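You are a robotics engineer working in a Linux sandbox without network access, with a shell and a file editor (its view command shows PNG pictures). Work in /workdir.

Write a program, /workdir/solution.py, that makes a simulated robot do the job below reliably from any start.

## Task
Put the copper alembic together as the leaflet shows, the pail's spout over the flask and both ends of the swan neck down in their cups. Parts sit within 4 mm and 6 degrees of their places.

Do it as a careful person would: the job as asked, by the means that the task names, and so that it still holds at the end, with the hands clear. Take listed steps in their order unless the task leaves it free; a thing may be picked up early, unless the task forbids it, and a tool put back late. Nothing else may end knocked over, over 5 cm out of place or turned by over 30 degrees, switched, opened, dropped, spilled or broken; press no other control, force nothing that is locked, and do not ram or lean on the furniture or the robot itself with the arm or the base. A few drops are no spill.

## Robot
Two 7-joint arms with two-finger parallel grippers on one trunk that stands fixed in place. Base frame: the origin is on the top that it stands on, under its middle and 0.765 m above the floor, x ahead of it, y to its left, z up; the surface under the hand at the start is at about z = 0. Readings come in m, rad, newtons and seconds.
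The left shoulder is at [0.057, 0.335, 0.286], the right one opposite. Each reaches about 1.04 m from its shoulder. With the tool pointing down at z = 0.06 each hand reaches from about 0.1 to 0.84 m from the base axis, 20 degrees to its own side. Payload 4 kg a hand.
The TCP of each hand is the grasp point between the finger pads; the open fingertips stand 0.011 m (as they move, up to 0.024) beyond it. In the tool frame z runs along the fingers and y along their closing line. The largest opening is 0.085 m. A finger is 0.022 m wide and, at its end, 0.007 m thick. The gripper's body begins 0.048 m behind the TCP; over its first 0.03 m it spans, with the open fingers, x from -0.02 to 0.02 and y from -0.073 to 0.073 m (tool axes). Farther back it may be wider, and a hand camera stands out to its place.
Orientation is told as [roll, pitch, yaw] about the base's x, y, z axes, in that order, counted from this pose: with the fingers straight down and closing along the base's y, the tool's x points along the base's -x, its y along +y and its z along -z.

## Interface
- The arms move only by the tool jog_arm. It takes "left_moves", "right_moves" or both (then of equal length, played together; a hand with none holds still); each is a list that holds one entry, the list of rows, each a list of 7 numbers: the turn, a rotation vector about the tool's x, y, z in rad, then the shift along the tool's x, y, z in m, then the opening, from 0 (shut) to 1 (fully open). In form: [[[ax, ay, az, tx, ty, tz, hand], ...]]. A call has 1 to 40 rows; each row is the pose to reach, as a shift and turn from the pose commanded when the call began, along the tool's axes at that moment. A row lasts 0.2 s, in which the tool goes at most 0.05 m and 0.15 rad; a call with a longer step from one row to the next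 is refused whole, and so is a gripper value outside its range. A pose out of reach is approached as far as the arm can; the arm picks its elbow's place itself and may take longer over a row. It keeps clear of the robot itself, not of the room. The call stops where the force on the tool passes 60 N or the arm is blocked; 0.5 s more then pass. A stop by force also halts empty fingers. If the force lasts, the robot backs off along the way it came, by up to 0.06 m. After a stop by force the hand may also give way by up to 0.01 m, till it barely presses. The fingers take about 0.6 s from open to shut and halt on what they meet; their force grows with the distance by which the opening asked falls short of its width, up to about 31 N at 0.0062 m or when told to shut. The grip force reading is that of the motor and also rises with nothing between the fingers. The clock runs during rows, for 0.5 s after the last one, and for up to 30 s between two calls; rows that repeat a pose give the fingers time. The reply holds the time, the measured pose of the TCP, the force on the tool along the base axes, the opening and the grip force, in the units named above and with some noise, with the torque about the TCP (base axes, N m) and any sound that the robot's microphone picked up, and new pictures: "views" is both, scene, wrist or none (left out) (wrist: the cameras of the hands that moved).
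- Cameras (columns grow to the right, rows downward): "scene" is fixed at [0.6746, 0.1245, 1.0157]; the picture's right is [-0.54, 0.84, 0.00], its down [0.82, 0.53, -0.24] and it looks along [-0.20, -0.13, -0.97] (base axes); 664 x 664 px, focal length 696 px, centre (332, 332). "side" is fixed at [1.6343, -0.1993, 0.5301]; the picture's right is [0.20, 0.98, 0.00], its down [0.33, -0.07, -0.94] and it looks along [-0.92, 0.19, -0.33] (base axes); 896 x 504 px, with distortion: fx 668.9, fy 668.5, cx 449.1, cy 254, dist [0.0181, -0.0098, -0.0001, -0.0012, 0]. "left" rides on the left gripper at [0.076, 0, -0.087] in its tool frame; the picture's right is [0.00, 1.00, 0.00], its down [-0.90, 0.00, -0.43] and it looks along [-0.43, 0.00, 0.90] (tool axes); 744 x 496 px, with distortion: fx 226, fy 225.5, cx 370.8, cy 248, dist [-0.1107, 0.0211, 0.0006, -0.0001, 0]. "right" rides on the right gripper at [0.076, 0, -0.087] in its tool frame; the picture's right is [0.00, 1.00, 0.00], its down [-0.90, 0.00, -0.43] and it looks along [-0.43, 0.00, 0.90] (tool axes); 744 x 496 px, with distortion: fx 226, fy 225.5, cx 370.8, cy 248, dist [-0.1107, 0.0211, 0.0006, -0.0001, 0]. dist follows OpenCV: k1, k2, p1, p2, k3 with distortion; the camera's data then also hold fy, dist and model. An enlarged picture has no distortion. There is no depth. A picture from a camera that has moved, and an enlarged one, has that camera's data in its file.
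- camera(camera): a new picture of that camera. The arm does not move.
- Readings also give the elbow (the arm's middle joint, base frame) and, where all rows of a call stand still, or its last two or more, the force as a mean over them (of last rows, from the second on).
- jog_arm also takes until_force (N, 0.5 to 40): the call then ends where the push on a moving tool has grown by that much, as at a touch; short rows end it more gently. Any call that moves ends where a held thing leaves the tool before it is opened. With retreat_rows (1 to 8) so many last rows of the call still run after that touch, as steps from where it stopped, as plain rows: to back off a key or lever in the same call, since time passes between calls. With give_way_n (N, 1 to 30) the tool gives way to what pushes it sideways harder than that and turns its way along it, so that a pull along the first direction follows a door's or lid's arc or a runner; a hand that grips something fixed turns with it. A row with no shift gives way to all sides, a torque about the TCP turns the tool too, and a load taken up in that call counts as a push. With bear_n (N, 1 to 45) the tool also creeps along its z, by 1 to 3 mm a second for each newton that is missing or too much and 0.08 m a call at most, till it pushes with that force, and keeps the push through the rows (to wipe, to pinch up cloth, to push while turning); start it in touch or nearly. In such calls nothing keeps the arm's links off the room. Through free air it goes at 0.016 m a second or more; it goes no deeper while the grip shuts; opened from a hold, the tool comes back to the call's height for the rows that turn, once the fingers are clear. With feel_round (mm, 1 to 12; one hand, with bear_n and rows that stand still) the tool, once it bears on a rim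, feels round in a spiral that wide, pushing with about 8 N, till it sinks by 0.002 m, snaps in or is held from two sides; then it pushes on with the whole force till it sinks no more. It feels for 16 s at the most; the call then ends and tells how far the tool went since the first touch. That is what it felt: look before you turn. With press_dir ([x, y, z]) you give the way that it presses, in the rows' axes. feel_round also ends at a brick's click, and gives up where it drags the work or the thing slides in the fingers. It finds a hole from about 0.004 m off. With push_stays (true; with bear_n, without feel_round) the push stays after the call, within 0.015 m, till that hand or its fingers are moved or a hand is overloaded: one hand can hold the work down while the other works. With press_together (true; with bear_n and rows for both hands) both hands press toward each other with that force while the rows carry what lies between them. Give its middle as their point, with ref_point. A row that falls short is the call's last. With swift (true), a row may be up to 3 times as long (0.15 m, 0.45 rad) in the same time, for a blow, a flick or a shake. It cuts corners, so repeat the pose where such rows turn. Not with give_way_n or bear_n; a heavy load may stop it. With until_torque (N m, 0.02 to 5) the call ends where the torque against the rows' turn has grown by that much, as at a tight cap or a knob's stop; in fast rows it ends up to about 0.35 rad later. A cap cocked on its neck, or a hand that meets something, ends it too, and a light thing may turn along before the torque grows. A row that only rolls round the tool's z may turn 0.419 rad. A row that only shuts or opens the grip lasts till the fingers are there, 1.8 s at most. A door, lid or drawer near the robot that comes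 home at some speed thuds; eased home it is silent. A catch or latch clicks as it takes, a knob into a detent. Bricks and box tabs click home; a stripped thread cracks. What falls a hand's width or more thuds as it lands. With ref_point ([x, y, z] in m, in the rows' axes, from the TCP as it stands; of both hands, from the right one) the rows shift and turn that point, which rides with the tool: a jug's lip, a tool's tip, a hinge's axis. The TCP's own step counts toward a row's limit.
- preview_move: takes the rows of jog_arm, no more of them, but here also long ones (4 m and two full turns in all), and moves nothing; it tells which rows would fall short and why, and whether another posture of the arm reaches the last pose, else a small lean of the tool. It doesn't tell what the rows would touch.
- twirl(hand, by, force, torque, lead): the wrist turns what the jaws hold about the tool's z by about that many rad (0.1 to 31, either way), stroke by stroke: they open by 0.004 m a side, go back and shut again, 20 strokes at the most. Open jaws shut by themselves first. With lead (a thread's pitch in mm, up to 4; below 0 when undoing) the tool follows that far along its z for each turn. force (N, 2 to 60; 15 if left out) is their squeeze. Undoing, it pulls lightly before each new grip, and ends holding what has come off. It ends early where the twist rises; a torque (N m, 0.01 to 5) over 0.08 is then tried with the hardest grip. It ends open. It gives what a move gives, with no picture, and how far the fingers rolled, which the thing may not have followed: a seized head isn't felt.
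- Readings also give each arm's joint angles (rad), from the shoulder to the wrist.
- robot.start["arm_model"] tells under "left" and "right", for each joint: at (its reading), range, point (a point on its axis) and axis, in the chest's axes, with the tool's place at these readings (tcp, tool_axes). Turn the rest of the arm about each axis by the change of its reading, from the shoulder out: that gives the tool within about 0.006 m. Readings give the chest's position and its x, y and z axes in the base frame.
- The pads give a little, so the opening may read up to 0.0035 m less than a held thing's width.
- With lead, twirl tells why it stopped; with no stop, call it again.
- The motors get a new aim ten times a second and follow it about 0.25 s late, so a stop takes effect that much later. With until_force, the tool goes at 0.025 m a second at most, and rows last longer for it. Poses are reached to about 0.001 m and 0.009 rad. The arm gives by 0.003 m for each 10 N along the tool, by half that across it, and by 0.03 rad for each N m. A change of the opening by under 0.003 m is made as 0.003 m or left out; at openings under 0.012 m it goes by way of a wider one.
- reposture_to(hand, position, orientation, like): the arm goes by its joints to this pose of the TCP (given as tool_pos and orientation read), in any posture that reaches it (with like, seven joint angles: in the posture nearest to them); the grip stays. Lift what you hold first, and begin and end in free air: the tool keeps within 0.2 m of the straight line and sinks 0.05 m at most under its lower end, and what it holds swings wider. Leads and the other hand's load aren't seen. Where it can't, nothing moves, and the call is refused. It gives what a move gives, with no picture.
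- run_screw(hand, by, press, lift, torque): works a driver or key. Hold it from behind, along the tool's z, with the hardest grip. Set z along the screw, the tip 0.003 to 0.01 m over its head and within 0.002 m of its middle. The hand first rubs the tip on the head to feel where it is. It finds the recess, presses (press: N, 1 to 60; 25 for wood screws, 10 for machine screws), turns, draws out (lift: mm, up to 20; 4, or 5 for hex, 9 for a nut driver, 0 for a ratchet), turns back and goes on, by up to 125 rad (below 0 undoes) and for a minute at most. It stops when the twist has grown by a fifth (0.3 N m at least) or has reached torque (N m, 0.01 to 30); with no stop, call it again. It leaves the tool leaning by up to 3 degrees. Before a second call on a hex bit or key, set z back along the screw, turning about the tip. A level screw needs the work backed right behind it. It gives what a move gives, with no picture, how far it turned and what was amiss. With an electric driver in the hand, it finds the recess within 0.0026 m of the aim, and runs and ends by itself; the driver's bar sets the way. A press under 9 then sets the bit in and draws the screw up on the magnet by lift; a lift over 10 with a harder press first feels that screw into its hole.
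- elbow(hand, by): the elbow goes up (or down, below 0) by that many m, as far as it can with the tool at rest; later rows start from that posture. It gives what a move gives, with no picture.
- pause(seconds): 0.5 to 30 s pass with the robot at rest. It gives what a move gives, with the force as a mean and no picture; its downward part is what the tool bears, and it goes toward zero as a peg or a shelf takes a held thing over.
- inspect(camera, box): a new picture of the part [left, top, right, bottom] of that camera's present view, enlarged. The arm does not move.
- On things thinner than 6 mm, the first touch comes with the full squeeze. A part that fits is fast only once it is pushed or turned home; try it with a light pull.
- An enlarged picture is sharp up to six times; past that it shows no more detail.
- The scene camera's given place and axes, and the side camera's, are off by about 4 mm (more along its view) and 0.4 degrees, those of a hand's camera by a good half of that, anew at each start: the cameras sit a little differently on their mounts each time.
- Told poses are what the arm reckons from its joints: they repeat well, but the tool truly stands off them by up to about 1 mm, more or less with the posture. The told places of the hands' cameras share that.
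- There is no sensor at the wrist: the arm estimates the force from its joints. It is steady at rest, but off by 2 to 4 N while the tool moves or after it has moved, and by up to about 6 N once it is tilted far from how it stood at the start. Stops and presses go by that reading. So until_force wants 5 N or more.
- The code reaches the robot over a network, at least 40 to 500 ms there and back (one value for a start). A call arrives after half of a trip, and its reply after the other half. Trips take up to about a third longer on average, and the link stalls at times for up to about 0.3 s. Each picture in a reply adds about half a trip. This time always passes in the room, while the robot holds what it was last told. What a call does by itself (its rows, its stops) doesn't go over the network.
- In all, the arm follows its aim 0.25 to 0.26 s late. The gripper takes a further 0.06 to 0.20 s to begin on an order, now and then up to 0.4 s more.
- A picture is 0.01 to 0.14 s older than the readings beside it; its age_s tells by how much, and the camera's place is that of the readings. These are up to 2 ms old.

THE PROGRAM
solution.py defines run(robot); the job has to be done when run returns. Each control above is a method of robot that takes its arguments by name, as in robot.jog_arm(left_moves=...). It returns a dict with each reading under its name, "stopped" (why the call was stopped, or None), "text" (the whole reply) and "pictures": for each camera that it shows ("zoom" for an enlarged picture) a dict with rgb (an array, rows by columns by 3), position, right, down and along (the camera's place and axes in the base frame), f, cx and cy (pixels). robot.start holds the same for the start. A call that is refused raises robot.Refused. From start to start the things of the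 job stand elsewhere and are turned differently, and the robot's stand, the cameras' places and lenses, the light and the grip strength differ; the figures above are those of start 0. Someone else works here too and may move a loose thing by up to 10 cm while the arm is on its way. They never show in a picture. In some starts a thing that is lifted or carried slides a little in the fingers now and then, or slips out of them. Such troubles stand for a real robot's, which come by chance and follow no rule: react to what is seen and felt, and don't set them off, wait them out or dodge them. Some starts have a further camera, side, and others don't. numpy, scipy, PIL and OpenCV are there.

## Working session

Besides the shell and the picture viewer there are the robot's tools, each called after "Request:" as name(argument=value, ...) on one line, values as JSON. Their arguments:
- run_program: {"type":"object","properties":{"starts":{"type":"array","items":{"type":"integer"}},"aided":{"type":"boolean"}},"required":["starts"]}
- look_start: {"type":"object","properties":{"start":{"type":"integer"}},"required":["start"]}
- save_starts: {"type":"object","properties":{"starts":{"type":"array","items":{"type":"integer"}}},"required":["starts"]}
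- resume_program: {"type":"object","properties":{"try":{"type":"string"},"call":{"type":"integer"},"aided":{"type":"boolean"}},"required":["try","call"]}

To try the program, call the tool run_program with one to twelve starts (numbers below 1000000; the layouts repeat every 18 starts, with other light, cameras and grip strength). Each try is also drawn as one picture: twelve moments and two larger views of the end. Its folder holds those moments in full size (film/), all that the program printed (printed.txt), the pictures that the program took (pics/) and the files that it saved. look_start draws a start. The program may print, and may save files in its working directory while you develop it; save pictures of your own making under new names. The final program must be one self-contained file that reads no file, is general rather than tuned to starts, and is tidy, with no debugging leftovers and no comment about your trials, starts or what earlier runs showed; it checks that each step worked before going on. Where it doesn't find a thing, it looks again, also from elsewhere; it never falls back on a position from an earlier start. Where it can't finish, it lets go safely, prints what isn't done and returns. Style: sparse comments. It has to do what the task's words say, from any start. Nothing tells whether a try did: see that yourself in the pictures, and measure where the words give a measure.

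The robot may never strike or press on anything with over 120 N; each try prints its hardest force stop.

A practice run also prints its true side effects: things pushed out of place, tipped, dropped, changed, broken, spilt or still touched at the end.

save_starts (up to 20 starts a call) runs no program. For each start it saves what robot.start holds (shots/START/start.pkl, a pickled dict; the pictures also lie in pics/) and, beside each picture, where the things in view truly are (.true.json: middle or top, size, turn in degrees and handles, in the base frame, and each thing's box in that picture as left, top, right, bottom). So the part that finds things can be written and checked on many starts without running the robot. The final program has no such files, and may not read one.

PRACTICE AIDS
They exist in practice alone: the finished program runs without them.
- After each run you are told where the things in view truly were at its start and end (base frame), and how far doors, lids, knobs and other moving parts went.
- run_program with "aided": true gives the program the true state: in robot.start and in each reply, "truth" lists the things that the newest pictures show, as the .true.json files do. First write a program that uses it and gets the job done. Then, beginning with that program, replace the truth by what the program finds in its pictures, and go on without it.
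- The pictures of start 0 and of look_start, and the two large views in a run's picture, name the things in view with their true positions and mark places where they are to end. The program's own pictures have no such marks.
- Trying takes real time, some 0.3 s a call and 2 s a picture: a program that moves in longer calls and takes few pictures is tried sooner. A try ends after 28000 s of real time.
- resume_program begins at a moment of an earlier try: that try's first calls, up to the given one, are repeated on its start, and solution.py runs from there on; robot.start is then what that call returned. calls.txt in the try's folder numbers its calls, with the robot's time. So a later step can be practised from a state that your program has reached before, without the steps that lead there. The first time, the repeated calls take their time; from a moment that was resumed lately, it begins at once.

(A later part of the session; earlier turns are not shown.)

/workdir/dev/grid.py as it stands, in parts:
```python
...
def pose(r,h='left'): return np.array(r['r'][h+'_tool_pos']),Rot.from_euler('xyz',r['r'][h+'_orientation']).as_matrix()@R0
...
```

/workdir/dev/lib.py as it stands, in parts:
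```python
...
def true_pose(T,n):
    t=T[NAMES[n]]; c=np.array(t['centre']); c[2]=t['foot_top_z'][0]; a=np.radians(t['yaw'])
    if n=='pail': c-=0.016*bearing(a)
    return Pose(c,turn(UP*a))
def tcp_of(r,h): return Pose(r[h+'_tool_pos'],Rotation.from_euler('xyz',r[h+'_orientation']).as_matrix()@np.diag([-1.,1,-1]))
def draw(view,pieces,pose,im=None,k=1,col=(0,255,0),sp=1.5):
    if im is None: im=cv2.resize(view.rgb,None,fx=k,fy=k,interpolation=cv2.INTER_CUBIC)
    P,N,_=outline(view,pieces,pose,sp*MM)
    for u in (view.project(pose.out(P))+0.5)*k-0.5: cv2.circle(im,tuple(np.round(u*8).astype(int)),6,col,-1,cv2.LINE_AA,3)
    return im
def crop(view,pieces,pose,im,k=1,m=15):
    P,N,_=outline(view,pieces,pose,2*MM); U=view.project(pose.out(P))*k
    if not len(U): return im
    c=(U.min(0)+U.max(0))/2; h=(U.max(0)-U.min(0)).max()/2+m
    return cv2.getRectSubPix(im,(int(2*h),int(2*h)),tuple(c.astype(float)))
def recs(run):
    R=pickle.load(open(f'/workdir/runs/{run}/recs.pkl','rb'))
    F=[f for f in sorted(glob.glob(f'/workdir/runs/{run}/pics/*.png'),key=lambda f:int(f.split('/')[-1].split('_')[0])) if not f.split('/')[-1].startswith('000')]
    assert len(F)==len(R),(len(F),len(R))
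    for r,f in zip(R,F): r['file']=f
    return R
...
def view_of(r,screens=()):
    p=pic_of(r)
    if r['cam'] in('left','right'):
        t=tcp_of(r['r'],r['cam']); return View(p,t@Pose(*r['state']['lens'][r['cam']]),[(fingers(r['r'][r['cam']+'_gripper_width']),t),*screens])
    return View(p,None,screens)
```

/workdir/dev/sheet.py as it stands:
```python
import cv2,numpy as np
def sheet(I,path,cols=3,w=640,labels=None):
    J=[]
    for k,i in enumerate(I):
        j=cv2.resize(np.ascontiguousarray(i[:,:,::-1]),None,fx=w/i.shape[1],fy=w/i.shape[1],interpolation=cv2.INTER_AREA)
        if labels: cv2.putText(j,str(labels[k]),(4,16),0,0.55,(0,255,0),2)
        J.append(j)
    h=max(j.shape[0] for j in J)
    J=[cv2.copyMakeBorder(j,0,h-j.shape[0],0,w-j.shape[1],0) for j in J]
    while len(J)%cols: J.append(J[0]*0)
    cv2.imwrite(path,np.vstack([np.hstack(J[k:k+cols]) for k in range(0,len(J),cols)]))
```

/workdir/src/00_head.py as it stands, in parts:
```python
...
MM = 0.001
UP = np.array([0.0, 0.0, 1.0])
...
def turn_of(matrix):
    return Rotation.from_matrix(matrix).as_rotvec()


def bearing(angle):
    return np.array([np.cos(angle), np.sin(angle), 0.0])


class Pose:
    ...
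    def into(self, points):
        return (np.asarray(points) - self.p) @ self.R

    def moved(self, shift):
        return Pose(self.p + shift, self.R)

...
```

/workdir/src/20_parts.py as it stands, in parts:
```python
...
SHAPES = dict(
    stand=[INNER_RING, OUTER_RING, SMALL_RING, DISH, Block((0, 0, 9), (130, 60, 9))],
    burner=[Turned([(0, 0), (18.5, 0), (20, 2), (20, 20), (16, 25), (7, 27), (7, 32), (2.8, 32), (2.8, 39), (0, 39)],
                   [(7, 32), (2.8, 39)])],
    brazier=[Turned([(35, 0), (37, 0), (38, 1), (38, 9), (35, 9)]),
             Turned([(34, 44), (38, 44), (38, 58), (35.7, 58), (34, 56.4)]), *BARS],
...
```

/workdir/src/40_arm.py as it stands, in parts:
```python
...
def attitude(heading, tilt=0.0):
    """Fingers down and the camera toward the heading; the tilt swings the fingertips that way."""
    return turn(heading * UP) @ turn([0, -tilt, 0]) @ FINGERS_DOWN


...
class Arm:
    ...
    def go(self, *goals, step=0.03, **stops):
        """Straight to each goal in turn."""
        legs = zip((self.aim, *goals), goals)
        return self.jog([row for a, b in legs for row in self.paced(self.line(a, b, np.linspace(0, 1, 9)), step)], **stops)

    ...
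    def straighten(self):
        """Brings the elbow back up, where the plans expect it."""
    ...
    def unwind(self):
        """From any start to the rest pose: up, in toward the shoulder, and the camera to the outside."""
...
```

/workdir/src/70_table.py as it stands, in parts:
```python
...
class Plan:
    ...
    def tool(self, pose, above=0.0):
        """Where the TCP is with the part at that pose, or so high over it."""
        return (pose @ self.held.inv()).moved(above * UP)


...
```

```bash
cd /workdir && for k in 9; do cut -c1-250 runs/013_start$k/log.txt | grep -v "see take\|guarded True\|  hand e.*[0-9] $\|see put\|PLAN\|straighten" | head -70; done
```

```text
[6 18s] calib left e1.74 s1.00 [2.1 1.2 1. ] [ 2.2 -0.7 -0.4]
[12 31s] calib right e1.76 s1.00 [-1.7 -1.7 -1.4] [-0.1 -0.9  0.3]
[35 71s] SEARCH 1.0 stan 153|tray 167|seco 116|leaf 214 cpu 16
[35 71s] SEARCH 1.0 burn 144|braz 179|boil 157|siev 169|colu 173|helm 148|flas 136|pail 171|coil 116|neck 122 cpu 17
[37 106s]   see examine stand : stand e1.03 s1.00 shift [ 0.3 -0.7 -0. ] vs truth [-0.4  0.6 -0. ] yaw 0
[45 127s]    !! jog_arm stopped in row 10 (left hand): the held thing left the tool; the commanded pose is now the measured one [] at [0.5431, -0.0188, 0.0811] rows 22
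[45 127s] TROUBLE in put : the left arm was stopped on its way
[73 185s] SEARCH 1.0 stan 144|tray 155|seco 117|leaf 146 cpu 13
[73 185s] SEARCH 1.0 burn 144|braz 187|boil 161|siev 181|colu 185|helm 129|flas 120|pail 188|coil 103|neck 70 MISS E447 cpu 17
[85 243s] SEARCH 0.85 neck 131 cpu 12
[88 261s]   see examine stand : stand e1.06 s1.00 shift [ 0.7 -0.9 -0. ] vs truth [ 0.   0.3 -0. ] yaw -0
[105 288s]   sits burner True e1.44 s1.00 tint 0.91 off [-0.4  0.2  0.5] lean 0.1 vs truth [0.2 0.3 0.5] yaw -138 [0.018, 0.057]
[107 292s]   see examine brazier : brazier e1.10 s1.00 shift [ 0.4 -0.3 -0. ] vs truth [-0.3  0.2 -0. ] yaw -120
[124 322s]   sits brazier True e1.08 s1.00 tint 0.94 off [-0.4  0.4 -0.2] lean 0.1 vs truth [ 0.2 -0.2 -0.2] yaw -120 [0.018, 0.076]
[141 353s]   sits boiler True e1.45 s1.00 tint 0.40 off [-0.8 -0.2 -0.1] lean 0.2 vs truth [ 0.3  0.5 -0.1] yaw -122 [0.067, 0.155]
[158 385s]   sits sieve True e1.42 s0.80 tint 0.23 off [-0.1 -0.3  0.9] lean 0.4 vs truth [0.2 0.6 0.9] yaw -134 [0.133, 0.162]
[166 404s]    MOVED lavender column [0.685, 0.046, 0.03] 78.0 -> [0.683, 0.043, 0.03] 77.0 0
[177 423s]   sits column True e1.37 s1.00 tint 0.32 off [-1.  -0.4 -0.3] lean 0.3 vs truth [-0.7 -0.3 -0.3] yaw -77 [0.145, 0.205]
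[186 449s]   hand e1.34 s0.86 shift [ 0.1 -0.1 -0.3] turn [ 0.1 -1.5  0. ] w 19.1 SLID
[189 452s]   hand e1.23 s0.87 shift [-0.1  0.   0.2] turn [0.  1.1 0. ] w 19.1 SLID
[195 461s]   sits helmet True e1.37 s1.00 tint 0.90 off [-0.2 -0.2  0.2] lean 0.3 vs truth [-0.5  0.6  0.2] yaw -136 [0.195, 0.263]
[214 501s]   sits flask True e1.53 s0.86 tint 0.44 off [ 0.9 -0.4  0.5] lean 0.2 vs truth [ 0.6 -0.1  0.5] yaw -11 [0.018, 0.074]
[216 505s]   see examine pail : pail e1.68 s1.00 shift [-0.3 -1.2 -0. ] vs truth [-0.8 -0.4 -0. ] yaw 0
[233 538s]   sits pail True e1.36 s0.93 tint 0.20 off [0.6 0.8 0.6] lean 0.3 vs truth [-0.2  0.5  0.6] yaw -1 [0.092, 0.167]
[235 542s]   see examine pail : pail e1.43 s1.00 shift [ 0.7 -0.1  0. ] vs truth [-0.2 -0.3  0. ] yaw -0
[237 546s]   see examine coil : coil e0.59 s1.00 shift [ 0.3  4.8 -0. ] vs truth [-0.3  4.7 -0. ] yaw 160
[237 546s] TROUBLE in believe : the coil is not where it was
[239 551s]   sits pail True e1.35 s1.00 tint 0.60 off [0.5 0.7 0.2] lean 0.2 vs truth [-0.3  0.5  0.2] yaw -1 [0.092, 0.167]
[241 555s]   see examine pail : pail e1.66 s1.00 shift [0.4 0.2 0. ] vs truth [-0.5 -0.   0. ] yaw -1
[243 558s]   sits flask True e1.34 s0.92 tint 0.29 off [-0.3 -1.   0.1] lean 1.0 vs truth [-0.8 -0.5  0.1] yaw -11 [0.018, 0.074]
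[245 561s]   sits helmet True e1.39 s0.97 tint 0.86 off [ 0.4 -0.4 -0.3] lean 0.3 vs truth [ 0.1  0.4 -0.3] yaw -136 [0.195, 0.263]
[255 584s] TROUBLE in look : the right arm was stopped on its way
[256 588s] TROUBLE in look : the right arm was stopped on its way
[259 591s]   sits pail True e1.35 s0.98 tint 0.51 off [-0.5  0.2  0.5] lean 0.5 vs truth [-1.4 -0.1  0.5] yaw -1 [0.092, 0.167]
[262 597s]   see examine pail : pail e1.64 s1.00 shift [0.4 0.4 0. ] vs truth [-0.5  0.1  0. ] yaw -1
[265 603s]   sits flask True e1.57 s0.89 tint 0.44 off [ 0.9 -1.6  0.1] lean 0.4 vs truth [ 0.4 -1.1  0.1] yaw -11 [0.018, 0.074]
[267 606s]   sits helmet True e1.36 s1.00 tint 0.80 off [ 0.1 -0.3 -0.1] lean 0.2 vs truth [-0.2  0.5 -0.1] yaw -136 [0.195, 0.263]
[280 636s] SEARCH 1.0 coil 103|neck 67 MISS E250 cpu 14
[290 665s] SEARCH 0.85 neck 154 cpu 13
[291 680s]    !! jog_arm stopped in row 8 (left hand): the force on the tool passed its limit at 73 N (the readings are from after the stop) (hand on the other arm); the commanded pose is now the measured one ['stops so far: 1, the hardest at 73 N'] 
[291 680s] TROUBLE in look : the right arm was stopped on its way
[293 684s]   sits pail True e1.36 s1.00 tint 0.39 off [-0.6  0.2  1. ] lean 0.6 vs truth [-1.5 -0.   1. ] yaw -1 [0.092, 0.167]
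[296 689s]   see examine pail : pail e1.64 s1.00 shift [0.4 0.3 0. ] vs truth [-0.5  0.1  0. ] yaw -1
[299 695s]   sits flask True e1.56 s0.92 tint 0.44 off [ 0.8 -0.7  0.4] lean 0.1 vs truth [ 0.3 -0.2  0.4] yaw -11 [0.018, 0.074]
[301 699s]   sits helmet True e1.43 s1.00 tint 0.73 off [ 0.2 -0.2  0. ] lean 0.1 vs truth [-0.2  0.5  0. ] yaw -136 [0.195, 0.263]
[302 704s]    !! jog_arm None ['right hand out of reach, approached as far as the arm can: row 18 (row 18: the arm would meet the other arm; short by 0.004 m and 0.0 rad)', 'stops so far: 1, the hardest at 73 N'] at [0.3305, 0.2186, 0.3183] rows 21
[302 704s] TROUBLE in look : the right arm was stopped on its way
[303 710s] END real 1069 ['burner', 'brazier', 'boiler', 'sieve', 'column', 'pail', 'flask', 'helmet'] {'jog_arm': 760, 'reposture_to': 39, 'inspect': 93, 'camera': 20} cpu 135
```

```bash
cd /workdir && cut -c1-210 runs/013_start4/log.txt | grep -n "" | sed -n '/PLAN brazier/,/PLAN boiler/p' | head -50; cut -c1-210 runs/013_start4/log.txt | sed -n '/examine coil/,$p' | grep -v straighten
```

```text
31:[74 172s] PLAN brazier right [820. -38.  62.] head 15->78 tilt 20 cost 0.37 cpu 0.1
32:[76 174s]   see take brazier : brazier e0.90 s1.00 shift [-0.6  0.  -0. ] vs truth [-0.9  1.5 -0. ] yaw -120
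33:[78 179s]   guarded True err [-0.4 -0.4 -0.5] F [ 2.7 -0.3  2.6]
34:[79 179s]   see take brazier : brazier e0.93 s1.00 shift [ 0.3 -0.3 -0. ] vs truth [-0.6  1.2 -0. ] yaw -120
35:[82 189s]   straighten right [-0.25, 0.64, -0.59, 1.74, 0.04, 0.7, 1.11] -> [0.12, 0.56, -0.04, 1.76, -0.45, 0.76, 1.53]
36:[83 189s]   hand e1.09 s0.99 shift [ 0.  -0.1  0.8] turn [ 0.1 -0.4  0.1] w 75.1 
37:[83 189s]   see put brazier : stand e1.22 s1.00 shift [-0.1  0.2 -0. ] vs truth [ 0.3  1.2 -0. ] yaw -0
38:[86 194s]   hand e1.12 s0.99 shift [-0.  -0.  -0.1] turn [-0.   0.1  0. ] w 75.1 
39:[88 197s]   guarded True err [0.4 0.1 4. ] F [-3.3  0.9  8.9]
40:[89 197s]   hand e1.11 s0.99 shift [ 0.   0.  -0.1] turn [0.1 0.2 0. ] w 75.1 
41:[92 203s]   hand e1.08 s0.99 shift [-0.   0.   0.1] turn [-0.  -0.1  0. ] w 75.1 
42:[92 203s]   see put brazier : stand e1.22 s1.00 shift [-0.  -0.3 -0. ] vs truth [ 0.2  0.9 -0. ] yaw -0
43:[95 208s]   hand e1.10 s0.99 shift [ 0.   0.  -0.1] turn [-0.   0.1 -0. ] w 75.1 
44:[97 212s]   guarded True err [0.3 0.2 3.9] F [-0.4  0.4  5.6]
45:[98 212s]   hand e1.09 s0.99 shift [ 0.   0.  -0.1] turn [0.1 0.2 0. ] w 75.1 
46:[99 214s] TROUBLE in put : the brazier does not go in
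47:[101 222s]   straighten right [0.47, 1.22, 0.47, 0.46, -0.44, 1.15, -0.01] -> [0.39, 1.23, 0.02, 0.42, 0.03, 1.16, -0.13]
48:[102 226s]   guarded True err [0.1 0.1 1.1] F [ 2.7 -0.1  2.3]
49:[107 240s]   straighten right [-0.46, 0.74, -0.77, 2.14, 0.24, -0.01, 0.66] -> [0.08, 0.58, 0.01, 2.15, -1.65, 0.48, 2.42]
50:[108 240s]   sits burner True e1.44 s1.00 tint 0.88 off [-0.1 -0.2  0.2] lean 0.1 vs truth [-0.3  0.   0.2] yaw -134 [0.018, 0.057]
51:[110 247s]   straighten right [0.49, 0.88, 0.8, 0.61, -0.7, 1.52, 0.34] -> [0.29, 0.84, 0.02, 0.57, -0.04, 1.46, 0.12]
52:[120 267s] SEARCH 1.0 braz 168|boil 149|siev 160|colu 158|helm 139|flas 111|pail 160|coil 131|neck 110 cpu 16
53:[123 293s]   see examine brazier : brazier e0.99 s1.00 shift [-1.3  0.7 -0. ] vs truth [-0.3  0.8 -0. ] yaw -120
54:[123 293s] PLAN brazier right [820. -38.  62.] head 15->77 tilt 20 cost 0.37 cpu 0.1
55:[125 295s]   see take brazier : brazier e0.89 s1.00 shift [-0.2  0.2 -0. ] vs truth [-0.5  1.  -0. ] yaw -120
56:[127 299s]   guarded True err [0.1 0.9 0.5] F [0.7 2.8 0.6]
57:[128 299s]   see take brazier : brazier e0.95 s1.00 shift [ 0.4 -0.3 -0. ] vs truth [-0.1  0.6 -0. ] yaw -119
58:[132 310s]   straighten right [-0.27, 0.65, -0.62, 1.74, 0.05, 0.7, 1.09] -> [0.12, 0.56, -0.04, 1.76, -0.46, 0.76, 1.53]
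59:[133 310s]   hand e1.10 s0.99 shift [-0.6 -0.   1. ] turn [ 0.1 -0.3  0.1] w 75.1 
60:[133 310s]   see put brazier : stand e1.21 s1.00 shift [-0.1  0.3 -0. ] vs truth [ 0.1  1.2 -0. ] yaw -0
61:[136 315s]   hand e1.13 s0.99 shift [ 0.3 -0.1 -0.3] turn [-0. -0.  0.] w 75.1 
62:[138 319s]   guarded True err [ 0.1 -0.2  3.7] F [-2.1 -2.4  6.4]
63:[139 319s]   hand e1.17 s0.99 shift [-0.   0.  -0.1] turn [0.  0.1 0. ] w 75.1 
64:[142 324s]   hand e1.07 s0.99 shift [-0.3  0.   0.3] turn [0.1 0.2 0.1] w 75.1 
65:[142 324s]   see put brazier : stand e1.24 s1.00 shift [ 0.  -0.4 -0. ] vs truth [ 0.2  0.8 -0. ] yaw -0
66:[145 329s]   hand e1.16 s1.00 shift [ 0.4 -0.  -0.3] turn [-0.  0. -0.] w 75.1 
67:[147 333s]   guarded True err [0.4 0.3 1.1] F [ 0.5 -0.9  2.4]
68:[151 337s]   sits brazier True e0.96 s0.88 tint 0.87 off [ 0.5  0.4 -0.5] lean 0.2 vs truth [ 0.2  0.6 -0.5] yaw -120 [0.018, 0.076]
69:[151 337s] PLAN boiler left [580. 102.  91.] head -30->-28 tilt 10 cost 0.02 cpu 0.2
[269 548s]   see examine coil : coil e0.75 s1.00 shift [-0.6 -0.3  0. ] vs truth [0.5 0.3 0. ] yaw -1
[269 548s] PLAN coil left [379. 331. 122.] head 60->-104 tilt 0 cost 0.10 cpu 0.2
[271 553s]   see take coil : coil e1.08 s1.00 shift [-0.3  0.2 -0. ] vs truth [0.2 0.5 0. ] yaw 0
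[273 557s]   guarded True err [-0.5  0.8 -0.7] F [0.  0.7 0.4]
[274 557s]   see take coil : coil e0.98 s0.99 shift [-0.1 -0.1 -0. ] vs truth [0.1 0.3 0. ] yaw -0
[278 569s]   hand e1.05 s0.95 shift [-0.9 -0.1  1.3] turn [-0.2 -0.1  0. ] w 20.0 
[278 569s]   see put coil : pail e1.64 s1.00 shift [-0.3 -0.5 -0. ] vs truth [ 0.1 -0.3 -0. ] yaw 0
[281 573s]   hand e1.17 s0.96 shift [ 0.3  0.  -0.2] turn [-0.2  0.6 -0. ] w 20.0 
[283 581s]   guarded True err [ 0.7 -0.7  0.6] F [1.4 0.7 1. ]
[287 586s]   sits coil True e0.99 s0.63 tint 0.52 off [ 1.  -1.7 -1.6] lean 0.4 vs truth [-0.4 -1.2 -0.6] yaw 0 [0.094, 0.199]
[287 586s] PLAN neck left [348. 135. 135.] head -43->-41 tilt 10 cost 0.00 cpu 0.1
[289 589s]   see take neck : neck e1.10 s1.00 shift [-1.3 -1.2 -0. ] vs truth [ 0.6 -0.4 -0. ] yaw -0
[291 594s]   guarded True err [ 0.7 -1.1 -1. ] F [1.  0.2 1.8]
[292 594s]   see take neck : neck e1.25 s1.00 shift [-0.1  0.3 -0. ] vs truth [ 0.5 -0.2 -0. ] yaw 0
[295 601s]   hand e0.90 s1.00 shift [ 0.3 -0.2  0.4] turn [-0.1  0.6 -0.1] w 10.4 
[295 601s]   see put neck : coil e1.21 s1.00 shift [ 2.3 -1.9 -0. ] vs truth [ 0.9 -1.3  1. ] yaw 0
[295 601s]   see put neck : helmet e1.13 s1.00 shift [ 0.9 -1.  -0. ] vs truth [ 0.3 -1.  -0. ] yaw -133
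[298 605s]   hand e1.15 s1.00 shift [-1.  -0.   3.5] turn [-0.1  0.2  0. ] w 10.4 SLID
[300 608s]   guarded True err [ 0.5 -0.1  0.9] F [-0.3 -0.3  1.2]
[304 613s]   sits neck False e1.06 s1.00 tint 0.93 off [0.5 0.1 3. ] lean 0.2 vs truth [1. 0. 4.] yaw 0 [0.189, 0.314]
[304 613s] TROUBLE in put : the neck does not sit right
[306 615s]   sits neck False e1.05 s1.00 tint 0.97 off [-1.7  2.7  2.7] lean 0.6 vs truth [-1.1  2.5  3.7] yaw 1 [0.189, 0.314]
[309 620s]   sits neck True e0.98 s0.99 tint 0.98 off [-2.2  1.8  1.2] lean 1.0 vs truth [-1.7  1.6  2.2] yaw 1 [0.189, 0.314]
[311 623s]   sits coil True e0.95 s0.63 tint 0.70 off [ 1.9  0.1 -2.4] lean 0.4 vs truth [ 1.5 -0.3 -1.4] yaw -0 [0.094, 0.199]
[313 626s]   sits flask True e1.43 s0.99 tint 0.91 off [0.5 1.1 0.9] lean 0.2 vs truth [-0.1 -0.   0.9] yaw -30 [0.018, 0.074]
[316 632s]   sits helmet True e1.29 s0.66 tint 0.99 off [ 1.5 -2.  -0.4] lean 0.0 vs truth [ 0.9 -0.9 -0.4] yaw -133 [0.195, 0.263]
[330 664s]   sits neck True e1.23 s0.98 tint 0.92 off [ 1.4 -0.3 -1.2] lean 0.3 vs truth [ 0.4  1.  -0.2] yaw 0 [0.189, 0.314]
[332 667s]   sits coil True e0.92 s0.60 tint 0.50 off [ 1.1  0.7 -1.5] lean 0.3 vs truth [ 0.8  0.2 -0.5] yaw -1 [0.094, 0.199]
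[335 677s]   sits flask True e1.43 s0.96 tint 0.82 off [-0.6  1.1  0.3] lean 0.2 vs truth [-1.2 -0.   0.3] yaw -30 [0.018, 0.074]
[338 684s]   sits helmet True e1.31 s0.77 tint 0.98 off [ 2.   0.1 -0.5] lean 0.8 vs truth [ 1.4  1.2 -0.5] yaw -133 [0.195, 0.263]
[339 688s] END real 1144 ['burner', 'brazier', 'boiler', 'sieve', 'column', 'pail', 'neck', 'coil', 'flask', 'helmet'] {'jog_arm': 852, 'reposture_to': 73, 'inspect': 90, 'camera': 10} cpu 94
```

```bash
cd /workdir && cut -c1-200 runs/013_start13/log.txt | sed -n '/examine coil/,$p' | grep -v "straighten\|examine pail\|sits flask\|sits helmet\|sits pail" | head -90
```

```text
[202 468s]   see examine coil : coil e0.57 s1.00 shift [-2.4  5.8  0. ] vs truth [-1.7  5.2  0. ] yaw -129
[202 468s] TROUBLE in believe : the coil is not where it was
[224 514s] SEARCH 1.0 coil 89 MISS|neck 158 cpu 13
[235 546s] SEARCH 0.85 coil 92 cpu 5
[237 554s]   see examine coil : coil e0.82 s1.00 shift [0.5 1.  0. ] vs truth [ 0.6 -0.2  0. ] yaw -6
[237 554s] PLAN coil left [484. 339. 122.] head -15->-19 tilt -0 cost -0.14 cpu 0.2
[239 558s]   see take coil : coil e1.14 s1.00 shift [-0.5 -0.1 -0. ] vs truth [ 0.1 -0.4 -0. ] yaw -6
[241 564s]   guarded True err [-0.2  0.3 -0.4] F [-0.2  1.1 -0.6]
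[242 564s]   see take coil : coil e1.13 s1.00 shift [ 0. -0. -0.] vs truth [ 0.1 -0.4 -0. ] yaw -6
[245 572s]   hand e1.06 s0.97 shift [-0.1  0.1 -0.2] turn [-0.2  0.3 -0. ] w 20.0 
[245 572s]   see put coil : pail e1.68 s1.00 shift [-0.3 -0.4 -0. ] vs truth [ 0.5 -0.9  0. ] yaw 0
[248 577s]   hand e1.26 s0.97 shift [-0.1 -0.1  0.1] turn [ 0.1 -0.2 -0. ] w 20.0 
[250 585s]   guarded True err [-0.5 -0.3  0.7] F [-0.1  2.6  2.8]
[254 591s]   sits coil True e1.03 s0.68 tint 0.40 off [-0.4  0.7 -1.3] lean 0.2 vs truth [ 0.4  0.6 -0.3] yaw -6 [0.094, 0.199]
[254 591s] PLAN neck left [311. 245. 136.] head -46->-43 tilt -0 cost -0.08 cpu 0.1
[256 595s]   see take neck : neck e1.06 s1.00 shift [-1.   0.9  0. ] vs truth [ 0.2 -0.8  0. ] yaw -0
[258 601s]   guarded True err [-0.7  0.3  0. ] F [0.9 1.9 1.8]
[259 601s]   see take neck : neck e1.04 s1.00 shift [-0.1 -0.   0. ] vs truth [ 0.1 -0.8  0. ] yaw -0
[262 610s]   hand e1.00 s1.00 shift [ 0.2 -0.1 -0.4] turn [-0.   0.3 -0. ] w 10.4 
[262 610s]   see put neck : coil e1.23 s1.00 shift [0.  0.3 0. ] vs truth [0.8 0.1 1. ] yaw -6
[262 610s]   see put neck : helmet e1.06 s1.00 shift [ 0.9 -0.5  0. ] vs truth [ 0.3 -0.6  0. ] yaw -134
[265 614s]   hand e1.24 s1.00 shift [ 2.2 -0.1  1.3] turn [ 0.  -5.6 -0. ] w 10.4 SLID
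[267 618s]    !! jog_arm stopped in row 5 (left hand): the force on the tool changed by as much as was asked; the commanded pose now lies on the row's line, as far along as the tool got [] at [0.4926,
[267 618s]   guarded False err [ 0.1 -1.3 12.3] F [ 0.9  1.5 -1.3]
[268 618s]   hand e1.11 s1.00 shift [-0.8  0.  -0.5] turn [-0.  -0.1  0.1] w 10.4 
[271 623s]   hand e1.00 s1.00 shift [-0.7 -0.  -0.3] turn [-0.1  0.   0. ] w 10.4 
[271 623s]   see put neck : coil e1.24 s1.00 shift [-0.3  0.2 -0. ] vs truth [0.5 0.3 1. ] yaw -6
[271 623s]   see put neck : helmet e1.13 s0.97 shift [-0.5 -0.   0. ] vs truth [-0.2 -0.6  0. ] yaw -134
[274 626s]   hand e1.09 s1.00 shift [ 0.1  0.1 -1. ] turn [-0.1  0.4  0.1] w 10.4 
[276 631s]   guarded True err [-0.4  0.8  3.9] F [-2.1  1.1  6.7]
[277 631s]   hand e1.15 s1.00 shift [ 0.3  0.  -1.2] turn [0.  1.  0.1] w 10.4 SLID
[278 634s] TROUBLE in put : the neck does not go in
[280 644s]    !! jog_arm stopped in row 15 (left hand): the force on the tool changed by as much as was asked; the commanded pose now lies on the row's line, as far along as the tool got [] at [0.3075
[280 644s]   guarded False err [-0.5  0.2  8.2] F [1.5 1.2 0. ]
[286 657s]   sits coil True e0.99 s0.69 tint 0.77 off [ 0.6 -0.2 -0.2] lean 0.1 vs truth [ 0.4 -0.4  0.8] yaw -3 [0.094, 0.199]
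[301 686s] SEARCH 1.0 neck 133 cpu 12
[301 686s] PLAN neck left [311. 246. 136.] head -46->-43 tilt 0 cost -0.08 cpu 0.1
[303 705s]   see take neck : neck e1.02 s1.00 shift [-1.  -0.1 -0. ] vs truth [ 0.5 -0.4 -0. ] yaw 0
[305 711s]   guarded True err [-0.2 -1.2 -0.7] F [2.5 2.6 1.7]
[306 711s]   see take neck : neck e1.18 s1.00 shift [ 0.2 -0.5  0. ] vs truth [ 0.7 -0.9  0. ] yaw 0
[309 720s]   hand e1.03 s1.00 shift [-1.4  0.3  9.5] turn [ 0.1 -8.5  0.4] w 10.4 SLID
[309 720s]   see put neck : coil e1.17 s1.00 shift [ 0.6 -0.6  0. ] vs truth [ 0.4 -0.8  1. ] yaw -3
[309 720s]   see put neck : helmet e1.07 s1.00 shift [ 0.3 -0.6  0. ] vs truth [-0.4 -0.6  0. ] yaw -133
[312 724s]   hand e1.13 s1.00 shift [ 0.2 -0.  -0.6] turn [0.1 0.3 0.1] w 10.4 
[314 728s]   guarded True err [ 0.2 -0.1  0.9] F [-0.3 -1.6 -2.3]
[318 734s]   sits neck False e1.03 s1.00 tint 0.73 off [ 6.1 -6.   5.4] lean 1.1 vs truth [-2.8  0.8  6.4] yaw -0 [0.189, 0.325]
[318 734s] TROUBLE in put : the neck does not sit right
[320 737s]   sits neck False e0.98 s1.00 tint 0.95 off [11.2 -9.1  6.3] lean 3.3 vs truth [ 2.3 -2.2  7.3] yaw 0 [0.189, 0.325]
[323 744s]   sits neck False e1.02 s1.00 tint 0.92 off [ 12.4 -11.1   6.5] lean 4.7 vs truth [ 3.4 -4.3  7.5] yaw 0 [0.189, 0.325]
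[326 754s]   sits neck False e1.10 s1.00 tint 0.97 off [13.7 -9.5  3.4] lean 4.4 vs truth [ 4.7 -2.7  4.4] yaw 0 [0.189, 0.325]
[329 766s]   sits coil True e1.04 s0.68 tint 0.69 off [ 0.3 -0.7 -0.3] lean 0.1 vs truth [ 0.1 -0.9  0.7] yaw -2 [0.094, 0.199]
[349 813s] PLAN neck left [502.  59. 317.] head -43->-43 tilt 4 cost 0.02 cpu 0.1
[352 821s]   see take neck : neck e0.75 s0.84 shift [-3.3  2.9  0. ] vs truth [1.5 0.2 4.4] yaw 0
[354 827s]   guarded True err [ 0.2 -0.3 -0.3] F [1.2 0.5 0. ]
[355 827s]   see take neck : neck e0.77 s0.81 shift [-1.7  1.3 -0. ] vs truth [-0.2  1.5  4.4] yaw 0
[358 832s]   hand e1.14 s1.00 shift [ 7.5 -0.   3.1] turn [ 0.  -2.6  0.1] w 10.4 SLID
[358 832s]   see put neck : coil e1.26 s1.00 shift [ 0.7 -0.2 -0. ] vs truth [ 0.5 -0.4  1. ] yaw -2
[358 832s]   see put neck : helmet e1.04 s0.96 shift [ 0.3 -0.3  0. ] vs truth [-0.3 -0.4  0. ] yaw -133
[361 836s]   hand e1.14 s1.00 shift [-0.8 -0.  -0.1] turn [-0.   0.1  0.2] w 10.4 
[363 841s]    !! jog_arm stopped in row 6 (left hand): the force on the tool changed by as much as was asked; the commanded pose now lies on the row's line, as far along as the tool got [] at [0.4929,
[363 841s]   guarded False err [ 0.6 -0.4  8.7] F [ 1.9  1.9 -0.4]
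[364 841s]   hand e1.21 s1.00 shift [-1.3  0.1 -3.8] turn [-0.1  4.1  0.3] w 10.4 SLID
[367 846s]   hand e1.03 s1.00 shift [ 0.6 -0.  -0.4] turn [0.  0.6 0. ] w 10.4 
[367 846s]   see put neck : coil e1.30 s1.00 shift [-0.4  0.2  0. ] vs truth [ 0.1 -0.3  1. ] yaw -2
[367 846s]   see put neck : helmet e1.05 s1.00 shift [-0.1 -0.2  0. ] vs truth [-0.5 -0.5  0. ] yaw -133
[370 849s]   hand e1.20 s1.00 shift [ 5.   0.  -5.2] turn [ -0.1 -11.6  -0. ] w 10.4 SLID
[371 852s]    MOVED cooling coil [0.455, 0.103, 0.147] 141.0 -> [0.458, 0.1, 0.148] 141.0 4
[371 852s]    MOVED cooling pail [0.443, 0.114, 0.13] 135.0 -> [0.445, 0.112, 0.132] 135.0 4
[372 854s]    MOVED cooling coil [0.458, 0.1, 0.148] 141.0 -> [0.455, 0.103, 0.147] 141.0 0
[372 854s]    MOVED cooling pail [0.445, 0.112, 0.132] 135.0 -> [0.443, 0.114, 0.13] 135.0 0
[372 854s]    !! jog_arm stopped in row 6 (left hand): the force on the tool changed by as much as was asked; the commanded pose now lies on the row's line, as far along as the tool got [] at [0.4895,
[372 854s]   guarded False err [ 1.2 -1.6  8.6] F [-0.1  1.7  1.4]
[373 854s]   hand e1.08 s1.00 shift [-1.  -0.   1.2] turn [-0.1 -0.9 -0.1] w 10.4 
[374 857s] TROUBLE in put : the neck does not go in
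[376 863s]    !! jog_arm stopped in row 13 (left hand): the force on the tool changed by as much as was asked; the commanded pose now lies on the row's line, as far along as the tool got [] at [0.4881
[376 863s]   guarded False err [-1.8  1.6 18. ] F [ 3.4  1.4 -0.3]
[381 871s]   sits neck False e0.95 s1.00 tint 0.93 off [ 1.5 -0.7  4.3] lean 4.1 vs truth [1.3 0.4 5.3] yaw 1 [0.189, 0.314]
[384 878s]   sits neck False e0.79 s0.98 tint 0.94 off [ 0.3 -4.   2.2] lean 3.2 vs truth [ 0.1 -2.9  3.2] yaw 0 [0.189, 0.314]
[387 888s]   sits neck True e0.98 s0.95 tint 0.97 off [ 2.5 -0.6 -0.4] lean 2.4 vs truth [2.3 0.5 0.6] yaw 0 [0.189, 0.314]
[390 900s]   sits coil False e0.99 s0.60 tint 0.71 off [ 0.4  0.2 -2.5] lean 0.5 vs truth [ 1.2  0.  -1.5] yaw -1 [0.094, 0.199]
[392 903s]   sits coil False e1.07 s0.62 tint 0.66 off [ 1.   0.8 -4. ] lean 0.5 vs truth [ 1.8  0.6 -3. ] yaw -1 [0.094, 0.199]
[394 911s]   sits coil False e1.03 s0.57 tint 0.82 off [-0.1 -0.6 -4.9] lean 0.2 vs truth [ 0.7 -0.8 -3.9] yaw -1 [0.094, 0.199]
[403 941s] TROUBLE in look : the right arm was stopped on its way
[404 945s] TROUBLE in look : the right arm was stopped on its way
[408 954s] END real 1393 ['burner', 'brazier', 'boiler', 'sieve', 'column', 'pail', 'neck', 'flask', 'helmet'] {'jog_arm': 1005, 'inspect': 154, 'camera': 13, 'reposture_to': 82} cpu 114
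```

```bash
cd /workdir/dev && cat > g3.py <<'EOF'
from lib import *
ims=[]
for run in ('013_start4','013_start13'):
    R=recs(run)
    for r in R:
        if r['tag'] in('put neck','take neck'):
            t=r['truth']['swan neck']; tool=tcp_of(r['r'],'left')
            print(run[-2:],r['call'],r['tag'],'centre in tool',tool.into(t['centre'])*1e3,'tilt',t['tilt'],'foot/top',t['foot_top_z'],'tool lean %.1f'%np.degrees(np.arccos(-tool.R[2,2])))
            if r['call'] in(295,298,262,265,309,370) and r['tag']=='put neck':
                v=view_of(r); h=r['state']['held']; im=draw(v,SHAPES['neck'],tool@Pose(h[1],h[2])); ims.append(cv2.resize(im,None,fx=560/im.shape[0],fy=560/im.shape[0]))
cv2.imwrite('/workdir/view/a.png',np.hstack(ims)[:,:2000,::-1]); print([i.shape for i in ims])
EOF
python g3.py
```

```text
t4 289 take neck centre in tool [-20.03   2.12 118.12] tilt 0 foot/top [0.012, 0.137] tool lean 10.2
t4 292 take neck centre in tool [-9.12 -0.13 58.61] tilt 0 foot/top [0.012, 0.137] tool lean 10.1
t4 295 put neck centre in tool [-9.71 -0.11 59.52] tilt 0 foot/top [0.224, 0.349] tool lean 10.1
t4 298 put neck centre in tool [-9.15 -0.99 59.72] tilt 1 foot/top [0.209, 0.335] tool lean 9.9
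13 256 take neck centre in tool [ -1.23  -0.29 120.21] tilt 0 foot/top [0.012, 0.137] tool lean 0.3
13 259 take neck centre in tool [ 0.29 -0.71 60.7 ] tilt 0 foot/top [0.012, 0.137] tool lean 0.3
13 262 put neck centre in tool [-0.47  0.15 60.6 ] tilt 0 foot/top [0.222, 0.348] tool lean 0.4
13 265 put neck centre in tool [-0.56  0.34 60.11] tilt 1 foot/top [0.206, 0.332] tool lean 0.7
13 268 put neck centre in tool [-1.2  -0.54 59.31] tilt 3 foot/top [0.198, 0.331] tool lean 4.8
13 271 put neck centre in tool [-1.62 -0.51 60.52] tilt 4 foot/top [0.221, 0.355] tool lean 5.5
13 274 put neck centre in tool [-1.28  0.34 59.44] tilt 4 foot/top [0.205, 0.338] tool lean 5.4
13 277 put neck centre in tool [-1.81 -0.04 60.24] tilt 3 foot/top [0.189, 0.32] tool lean 4.4
13 303 take neck centre in tool [ -3.1    0.44 120.08] tilt 0 foot/top [0.012, 0.137] tool lean 0.4
13 306 take neck centre in tool [-1.78 -0.9  59.99] tilt 0 foot/top [0.012, 0.137] tool lean 0.4
13 309 put neck centre in tool [-1.46 -0.63 60.59] tilt 1 foot/top [0.224, 0.35] tool lean 0.4
13 312 put neck centre in tool [-1.45 -0.92 60.24] tilt 9 foot/top [0.209, 0.353] tool lean 9.2
13 352 take neck centre in tool [ -4.77   1.42 119.76] tilt 5 foot/top [0.189, 0.325] tool lean 4.3
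13 355 take neck centre in tool [ 3.5   0.09 59.85] tilt 5 foot/top [0.189, 0.325] tool lean 4.5
13 358 put neck centre in tool [ 3.46  0.14 60.63] tilt 1 foot/top [0.224, 0.351] tool lean 0.4
13 361 put neck centre in tool [ 3.83  0.68 59.85] tilt 3 foot/top [0.208, 0.34] tool lean 2.7
13 364 put neck centre in tool [ 3.01  0.29 59.82] tilt 2 foot/top [0.199, 0.329] tool lean 2.8
13 367 put neck centre in tool [ 3.02  0.42 60.64] tilt 3 foot/top [0.221, 0.352] tool lean 1.7
13 370 put neck centre in tool [ 2.82  0.91 60.03] tilt 3 foot/top [0.205, 0.336] tool lean 2.2
13 373 put neck centre in tool [-3.57  0.49 60.93] tilt 0 foot/top [0.189, 0.315] tool lean 9.4
[(560, 833, 3), (560, 833, 3), (560, 833, 3), (560, 833, 3), (560, 833, 3), (560, 833, 3)]
```

View /workdir/view/a.png

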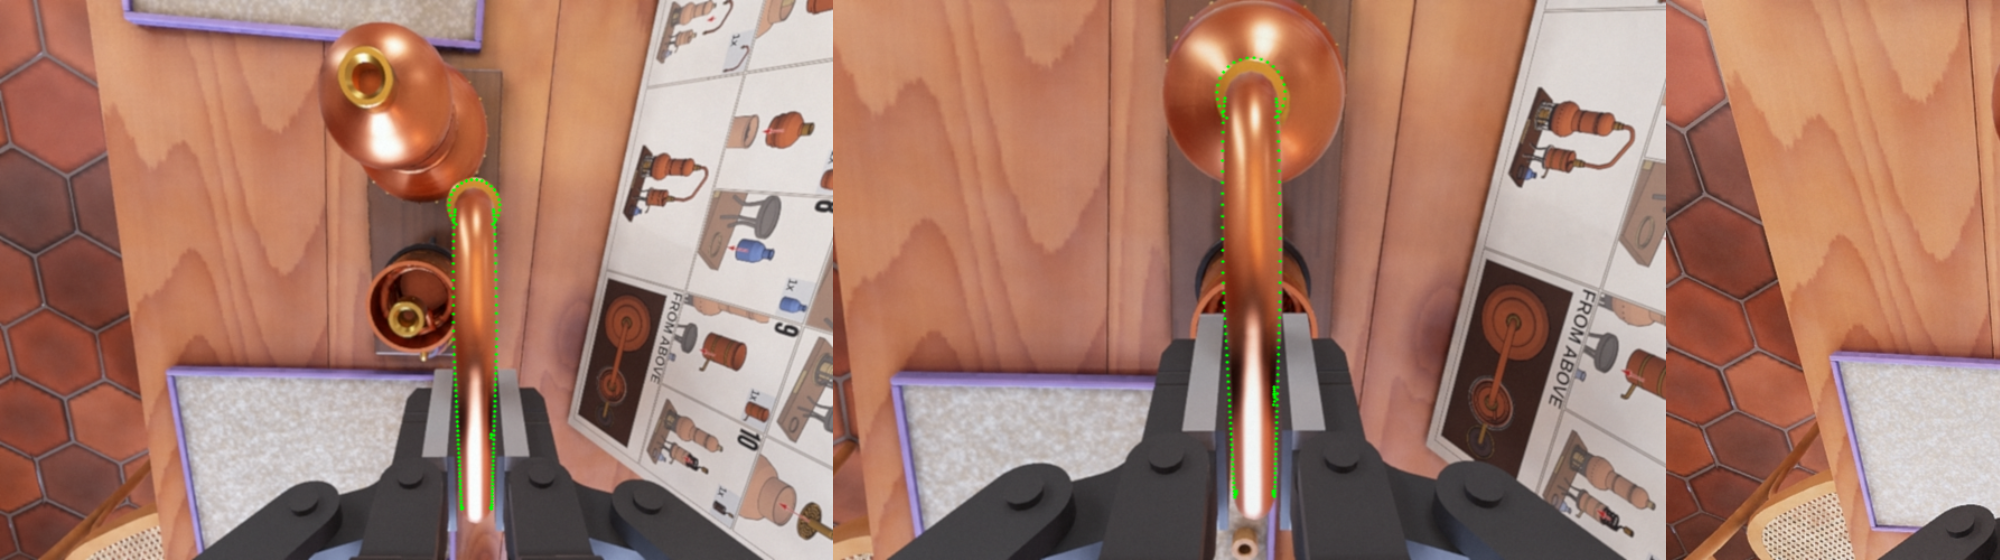

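```bash
cd /workdir/dev && cat > g4.py <<'EOF'
from lib import *
ims=[]
for run in ('013_start4','013_start13','013_start9'):
    R=recs(run)
    for r in R:
        if r['tag']=='examine coil':
            v=view_of(r); tp=true_pose(r['truth'],'coil'); im=draw(v,SHAPES['coil'],tp,k=2,sp=3); raw=cv2.resize(v.rgb,None,fx=2,fy=2,interpolation=cv2.INTER_CUBIC)
            ims.append(np.vstack([cv2.resize(crop(v,SHAPES['coil'],tp,x,2),(420,420)) for x in (raw,im)]))
cv2.imwrite('/workdir/view/a.png',np.hstack(ims)[:,:,::-1])
EOF
python g4.py
cd /workdir && cat src/00_head.py src/10_shapes.py src/20_parts.py src/30_fit.py src/40_arm.py > solution.py && cat >> solution.py <<'EOF'
def run(robot):
    np.set_printoptions(precision=1,suppress=True,linewidth=200)
    arm=Arm(robot,'right'); arm.unwind()
    for p,h,t in (((0.57,-0.08,0.22),1.3,0.35),((0.45,0.0,0.25),0.3,0)):
      for a in (0,2.5):
        g=Pose(p,attitude(h,t)); out=[]
        arm.go(g.moved(0.05*bearing(a)+0.04*UP)); arm.straighten()
        for z,st in ((28,.03),(12,.03),(12,.03),(7,.03),(-1.5,.005)):
            q=g.moved(z*MM*UP); arm.go(q,step=st,**({'until_force':10} if z<0 else {})); out.append((arm.pose.p-q.p)*1e3)
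        print(*out,np.round(turn_of(arm.pose.R@q.R.T)*1e3))
        out=[]; q=g.moved(7*MM*UP); c=np.zeros(3)
        for i in range(3):
            arm.go(q.moved(c)); e=arm.pose.p-q.p; out.append(e*1e3); c=c-e
        arm.go(g.moved(c),step=0.005,until_force=10); print('   corr',*out,'->',(arm.pose.p-g.p)*1e3)
EOF
```

```text
(no output)
```

View /workdir/view/a.png

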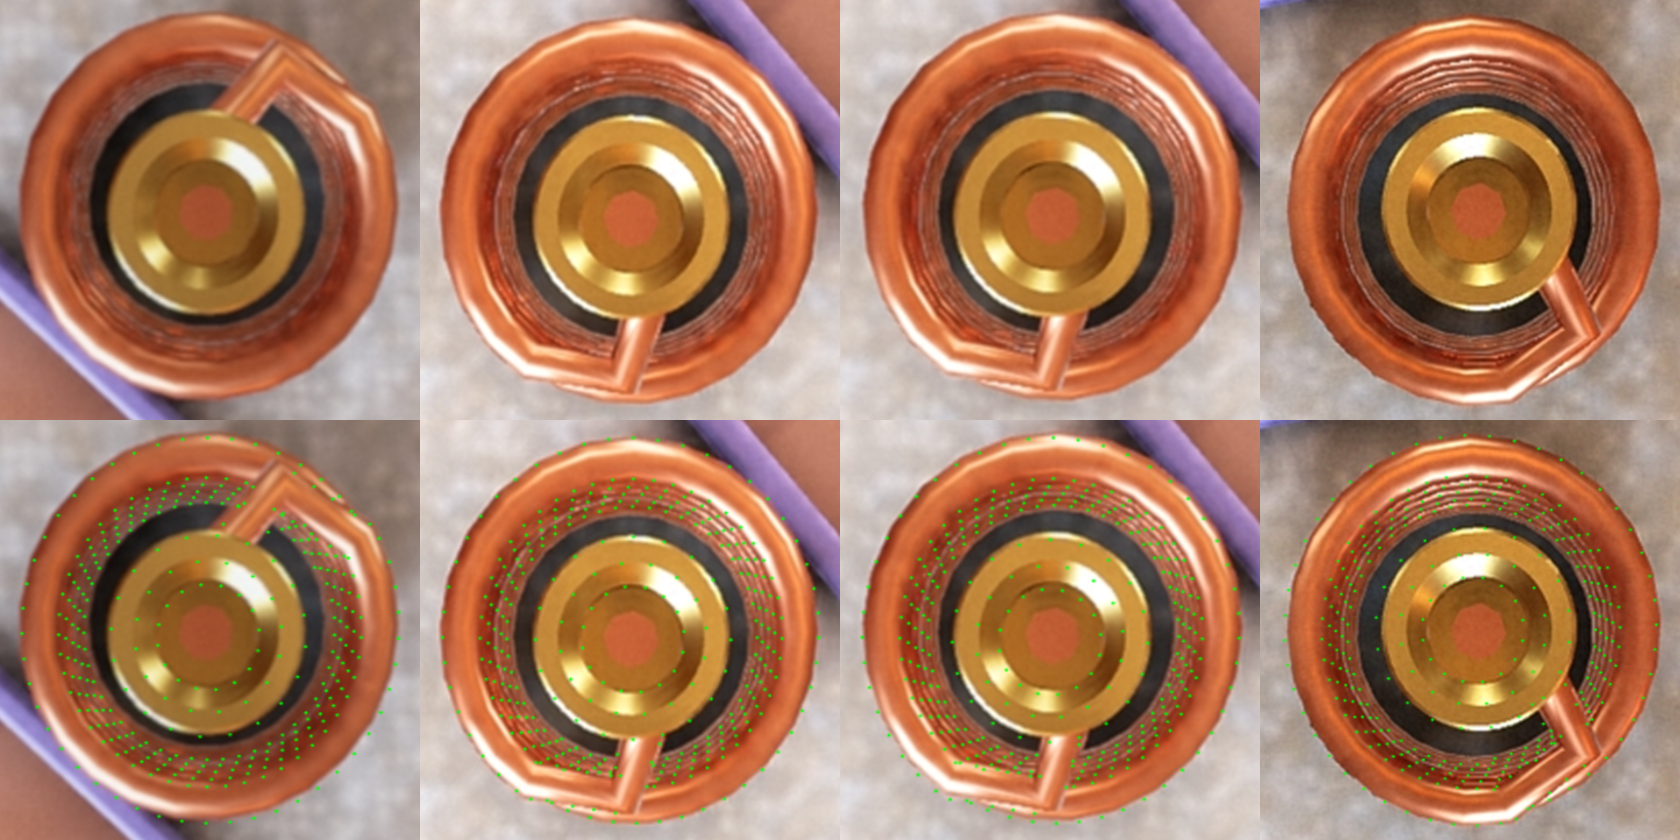

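Request:
run_program(starts=[4], aided=true)

```text
start 4: the program ran to its end; ended at 63 s after 45 calls; force stops 0; side effects: none; picture: runs/014_start4/film.png
truly, at the start (base frame, m): alembic stand middle [0.526, -0.036, 0.049], turned 137.0 degrees; spirit burner middle [0.902, -0.115, 0.028], turned 134.0 degrees; onion helmet middle [0.678, -0.163, 0.042], turned 134.0 degrees; iron brazier ring middle [0.823, -0.039, 0.037], turned 134.0 degrees; lavender column middle [0.739, -0.251, 0.038], turned 134.0 degrees; copper boiler middle [0.821, -0.179, 0.052], turned 134.0 degrees; swan neck middle [0.349, 0.132, 0.075], turned 137.0 degrees; brass sieve middle [0.705, 0.037, 0.015], turned -88.0 degrees; cooling coil middle [0.378, 0.331, 0.061], turned -59.0 degrees; cooling pail middle [0.495, 0.212, 0.046], turned -141.0 degrees; blue glass flask middle [0.33, 0.246, 0.036], turned 29.0 degrees; alembic leaflet middle [0.337, -0.22, 0.133], turned 130.0 degrees; alembic part tray middle [0.413, 0.244, 0.043], turned 137.0 degrees; flower bunch middle [0.641, -0.456, 0.254], turned 45.0 degrees
truly, at the end (base frame, m): alembic stand middle [0.526, -0.036, 0.049], turned 137.0 degrees; spirit burner middle [0.902, -0.115, 0.028], turned 134.0 degrees; onion helmet middle [0.678, -0.163, 0.042], turned 134.0 degrees; iron brazier ring middle [0.823, -0.039, 0.037], turned 134.0 degrees; lavender column middle [0.739, -0.251, 0.038], turned 134.0 degrees; copper boiler middle [0.821, -0.179, 0.052], turned 134.0 degrees; swan neck middle [0.349, 0.132, 0.075], turned 137.0 degrees; brass sieve middle [0.705, 0.037, 0.015], turned -88.0 degrees; cooling coil middle [0.378, 0.331, 0.061], turned -59.0 degrees; cooling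 pail middle [0.495, 0.212, 0.046], turned -141.0 degrees; blue glass flask middle [0.33, 0.246, 0.036], turned 29.0 degrees; alembic leaflet middle [0.337, -0.22, 0.133], turned 130.0 degrees; alembic part tray middle [0.413, 0.244, 0.043], turned 137.0 degrees; alembic part tray middle [0.795, -0.148, 0.007], turned 134.0 degrees
[-0.1 -0.3  0.2] [ 0.2  0.6 -0.3] [0.5 0.4 0.2] [ 0.2  0.4 -0.3] [ 0.5  0.7 -0.3] [-6.  2.  4.]
   corr [0.3 0.5 0.2] [ 0.2 -0.7 -0.7] [ 0.5  0.5 -0.3] -> [-0.3  0.1  1. ]
[ 0.9 -0.1 -0.8] [ 0.5  0.1 -0.9] [ 0.6 -0.2  0. ] [ 0.3 -0.1 -0.4] [ 0.9  0.3 -0.6] [-5.  0.  3.]
   corr [ 0.5  0.5 -0.2] [ 0.1 -0.6 -0.4] [0.4 0.4 0.2] -> [-0.2 -0.6  0.1]
[-0.2 -0.1 -1. ] [ 0.2 -0.1 -0.4] [ 0.2 -0.1 -0.4] [ 0.   0.2 -0.7] [ 0.3  0.2 -0.7] [-7. -2.  4.]
   corr [ 0.1  0.1 -0.6] [ 0.1  0.2 -0.6] [0.1 0.1 0.6] -> [ 0.  -0.9 -0.1]
[ 0.4 -0.2 -0.8] [ 1.   0.2 -0.9] [ 0.9  0.2 -0.4] [ 0.3  0.1 -1.3] [ 0.4  0.4 -1.1] [-7. -2.  4.]
   corr [ 0.3  0.3 -0.1] [ 0.3  0.1 -1. ] [ 0.3 -0.1  0.4] -> [-0.3 -0.3  0. ]
```

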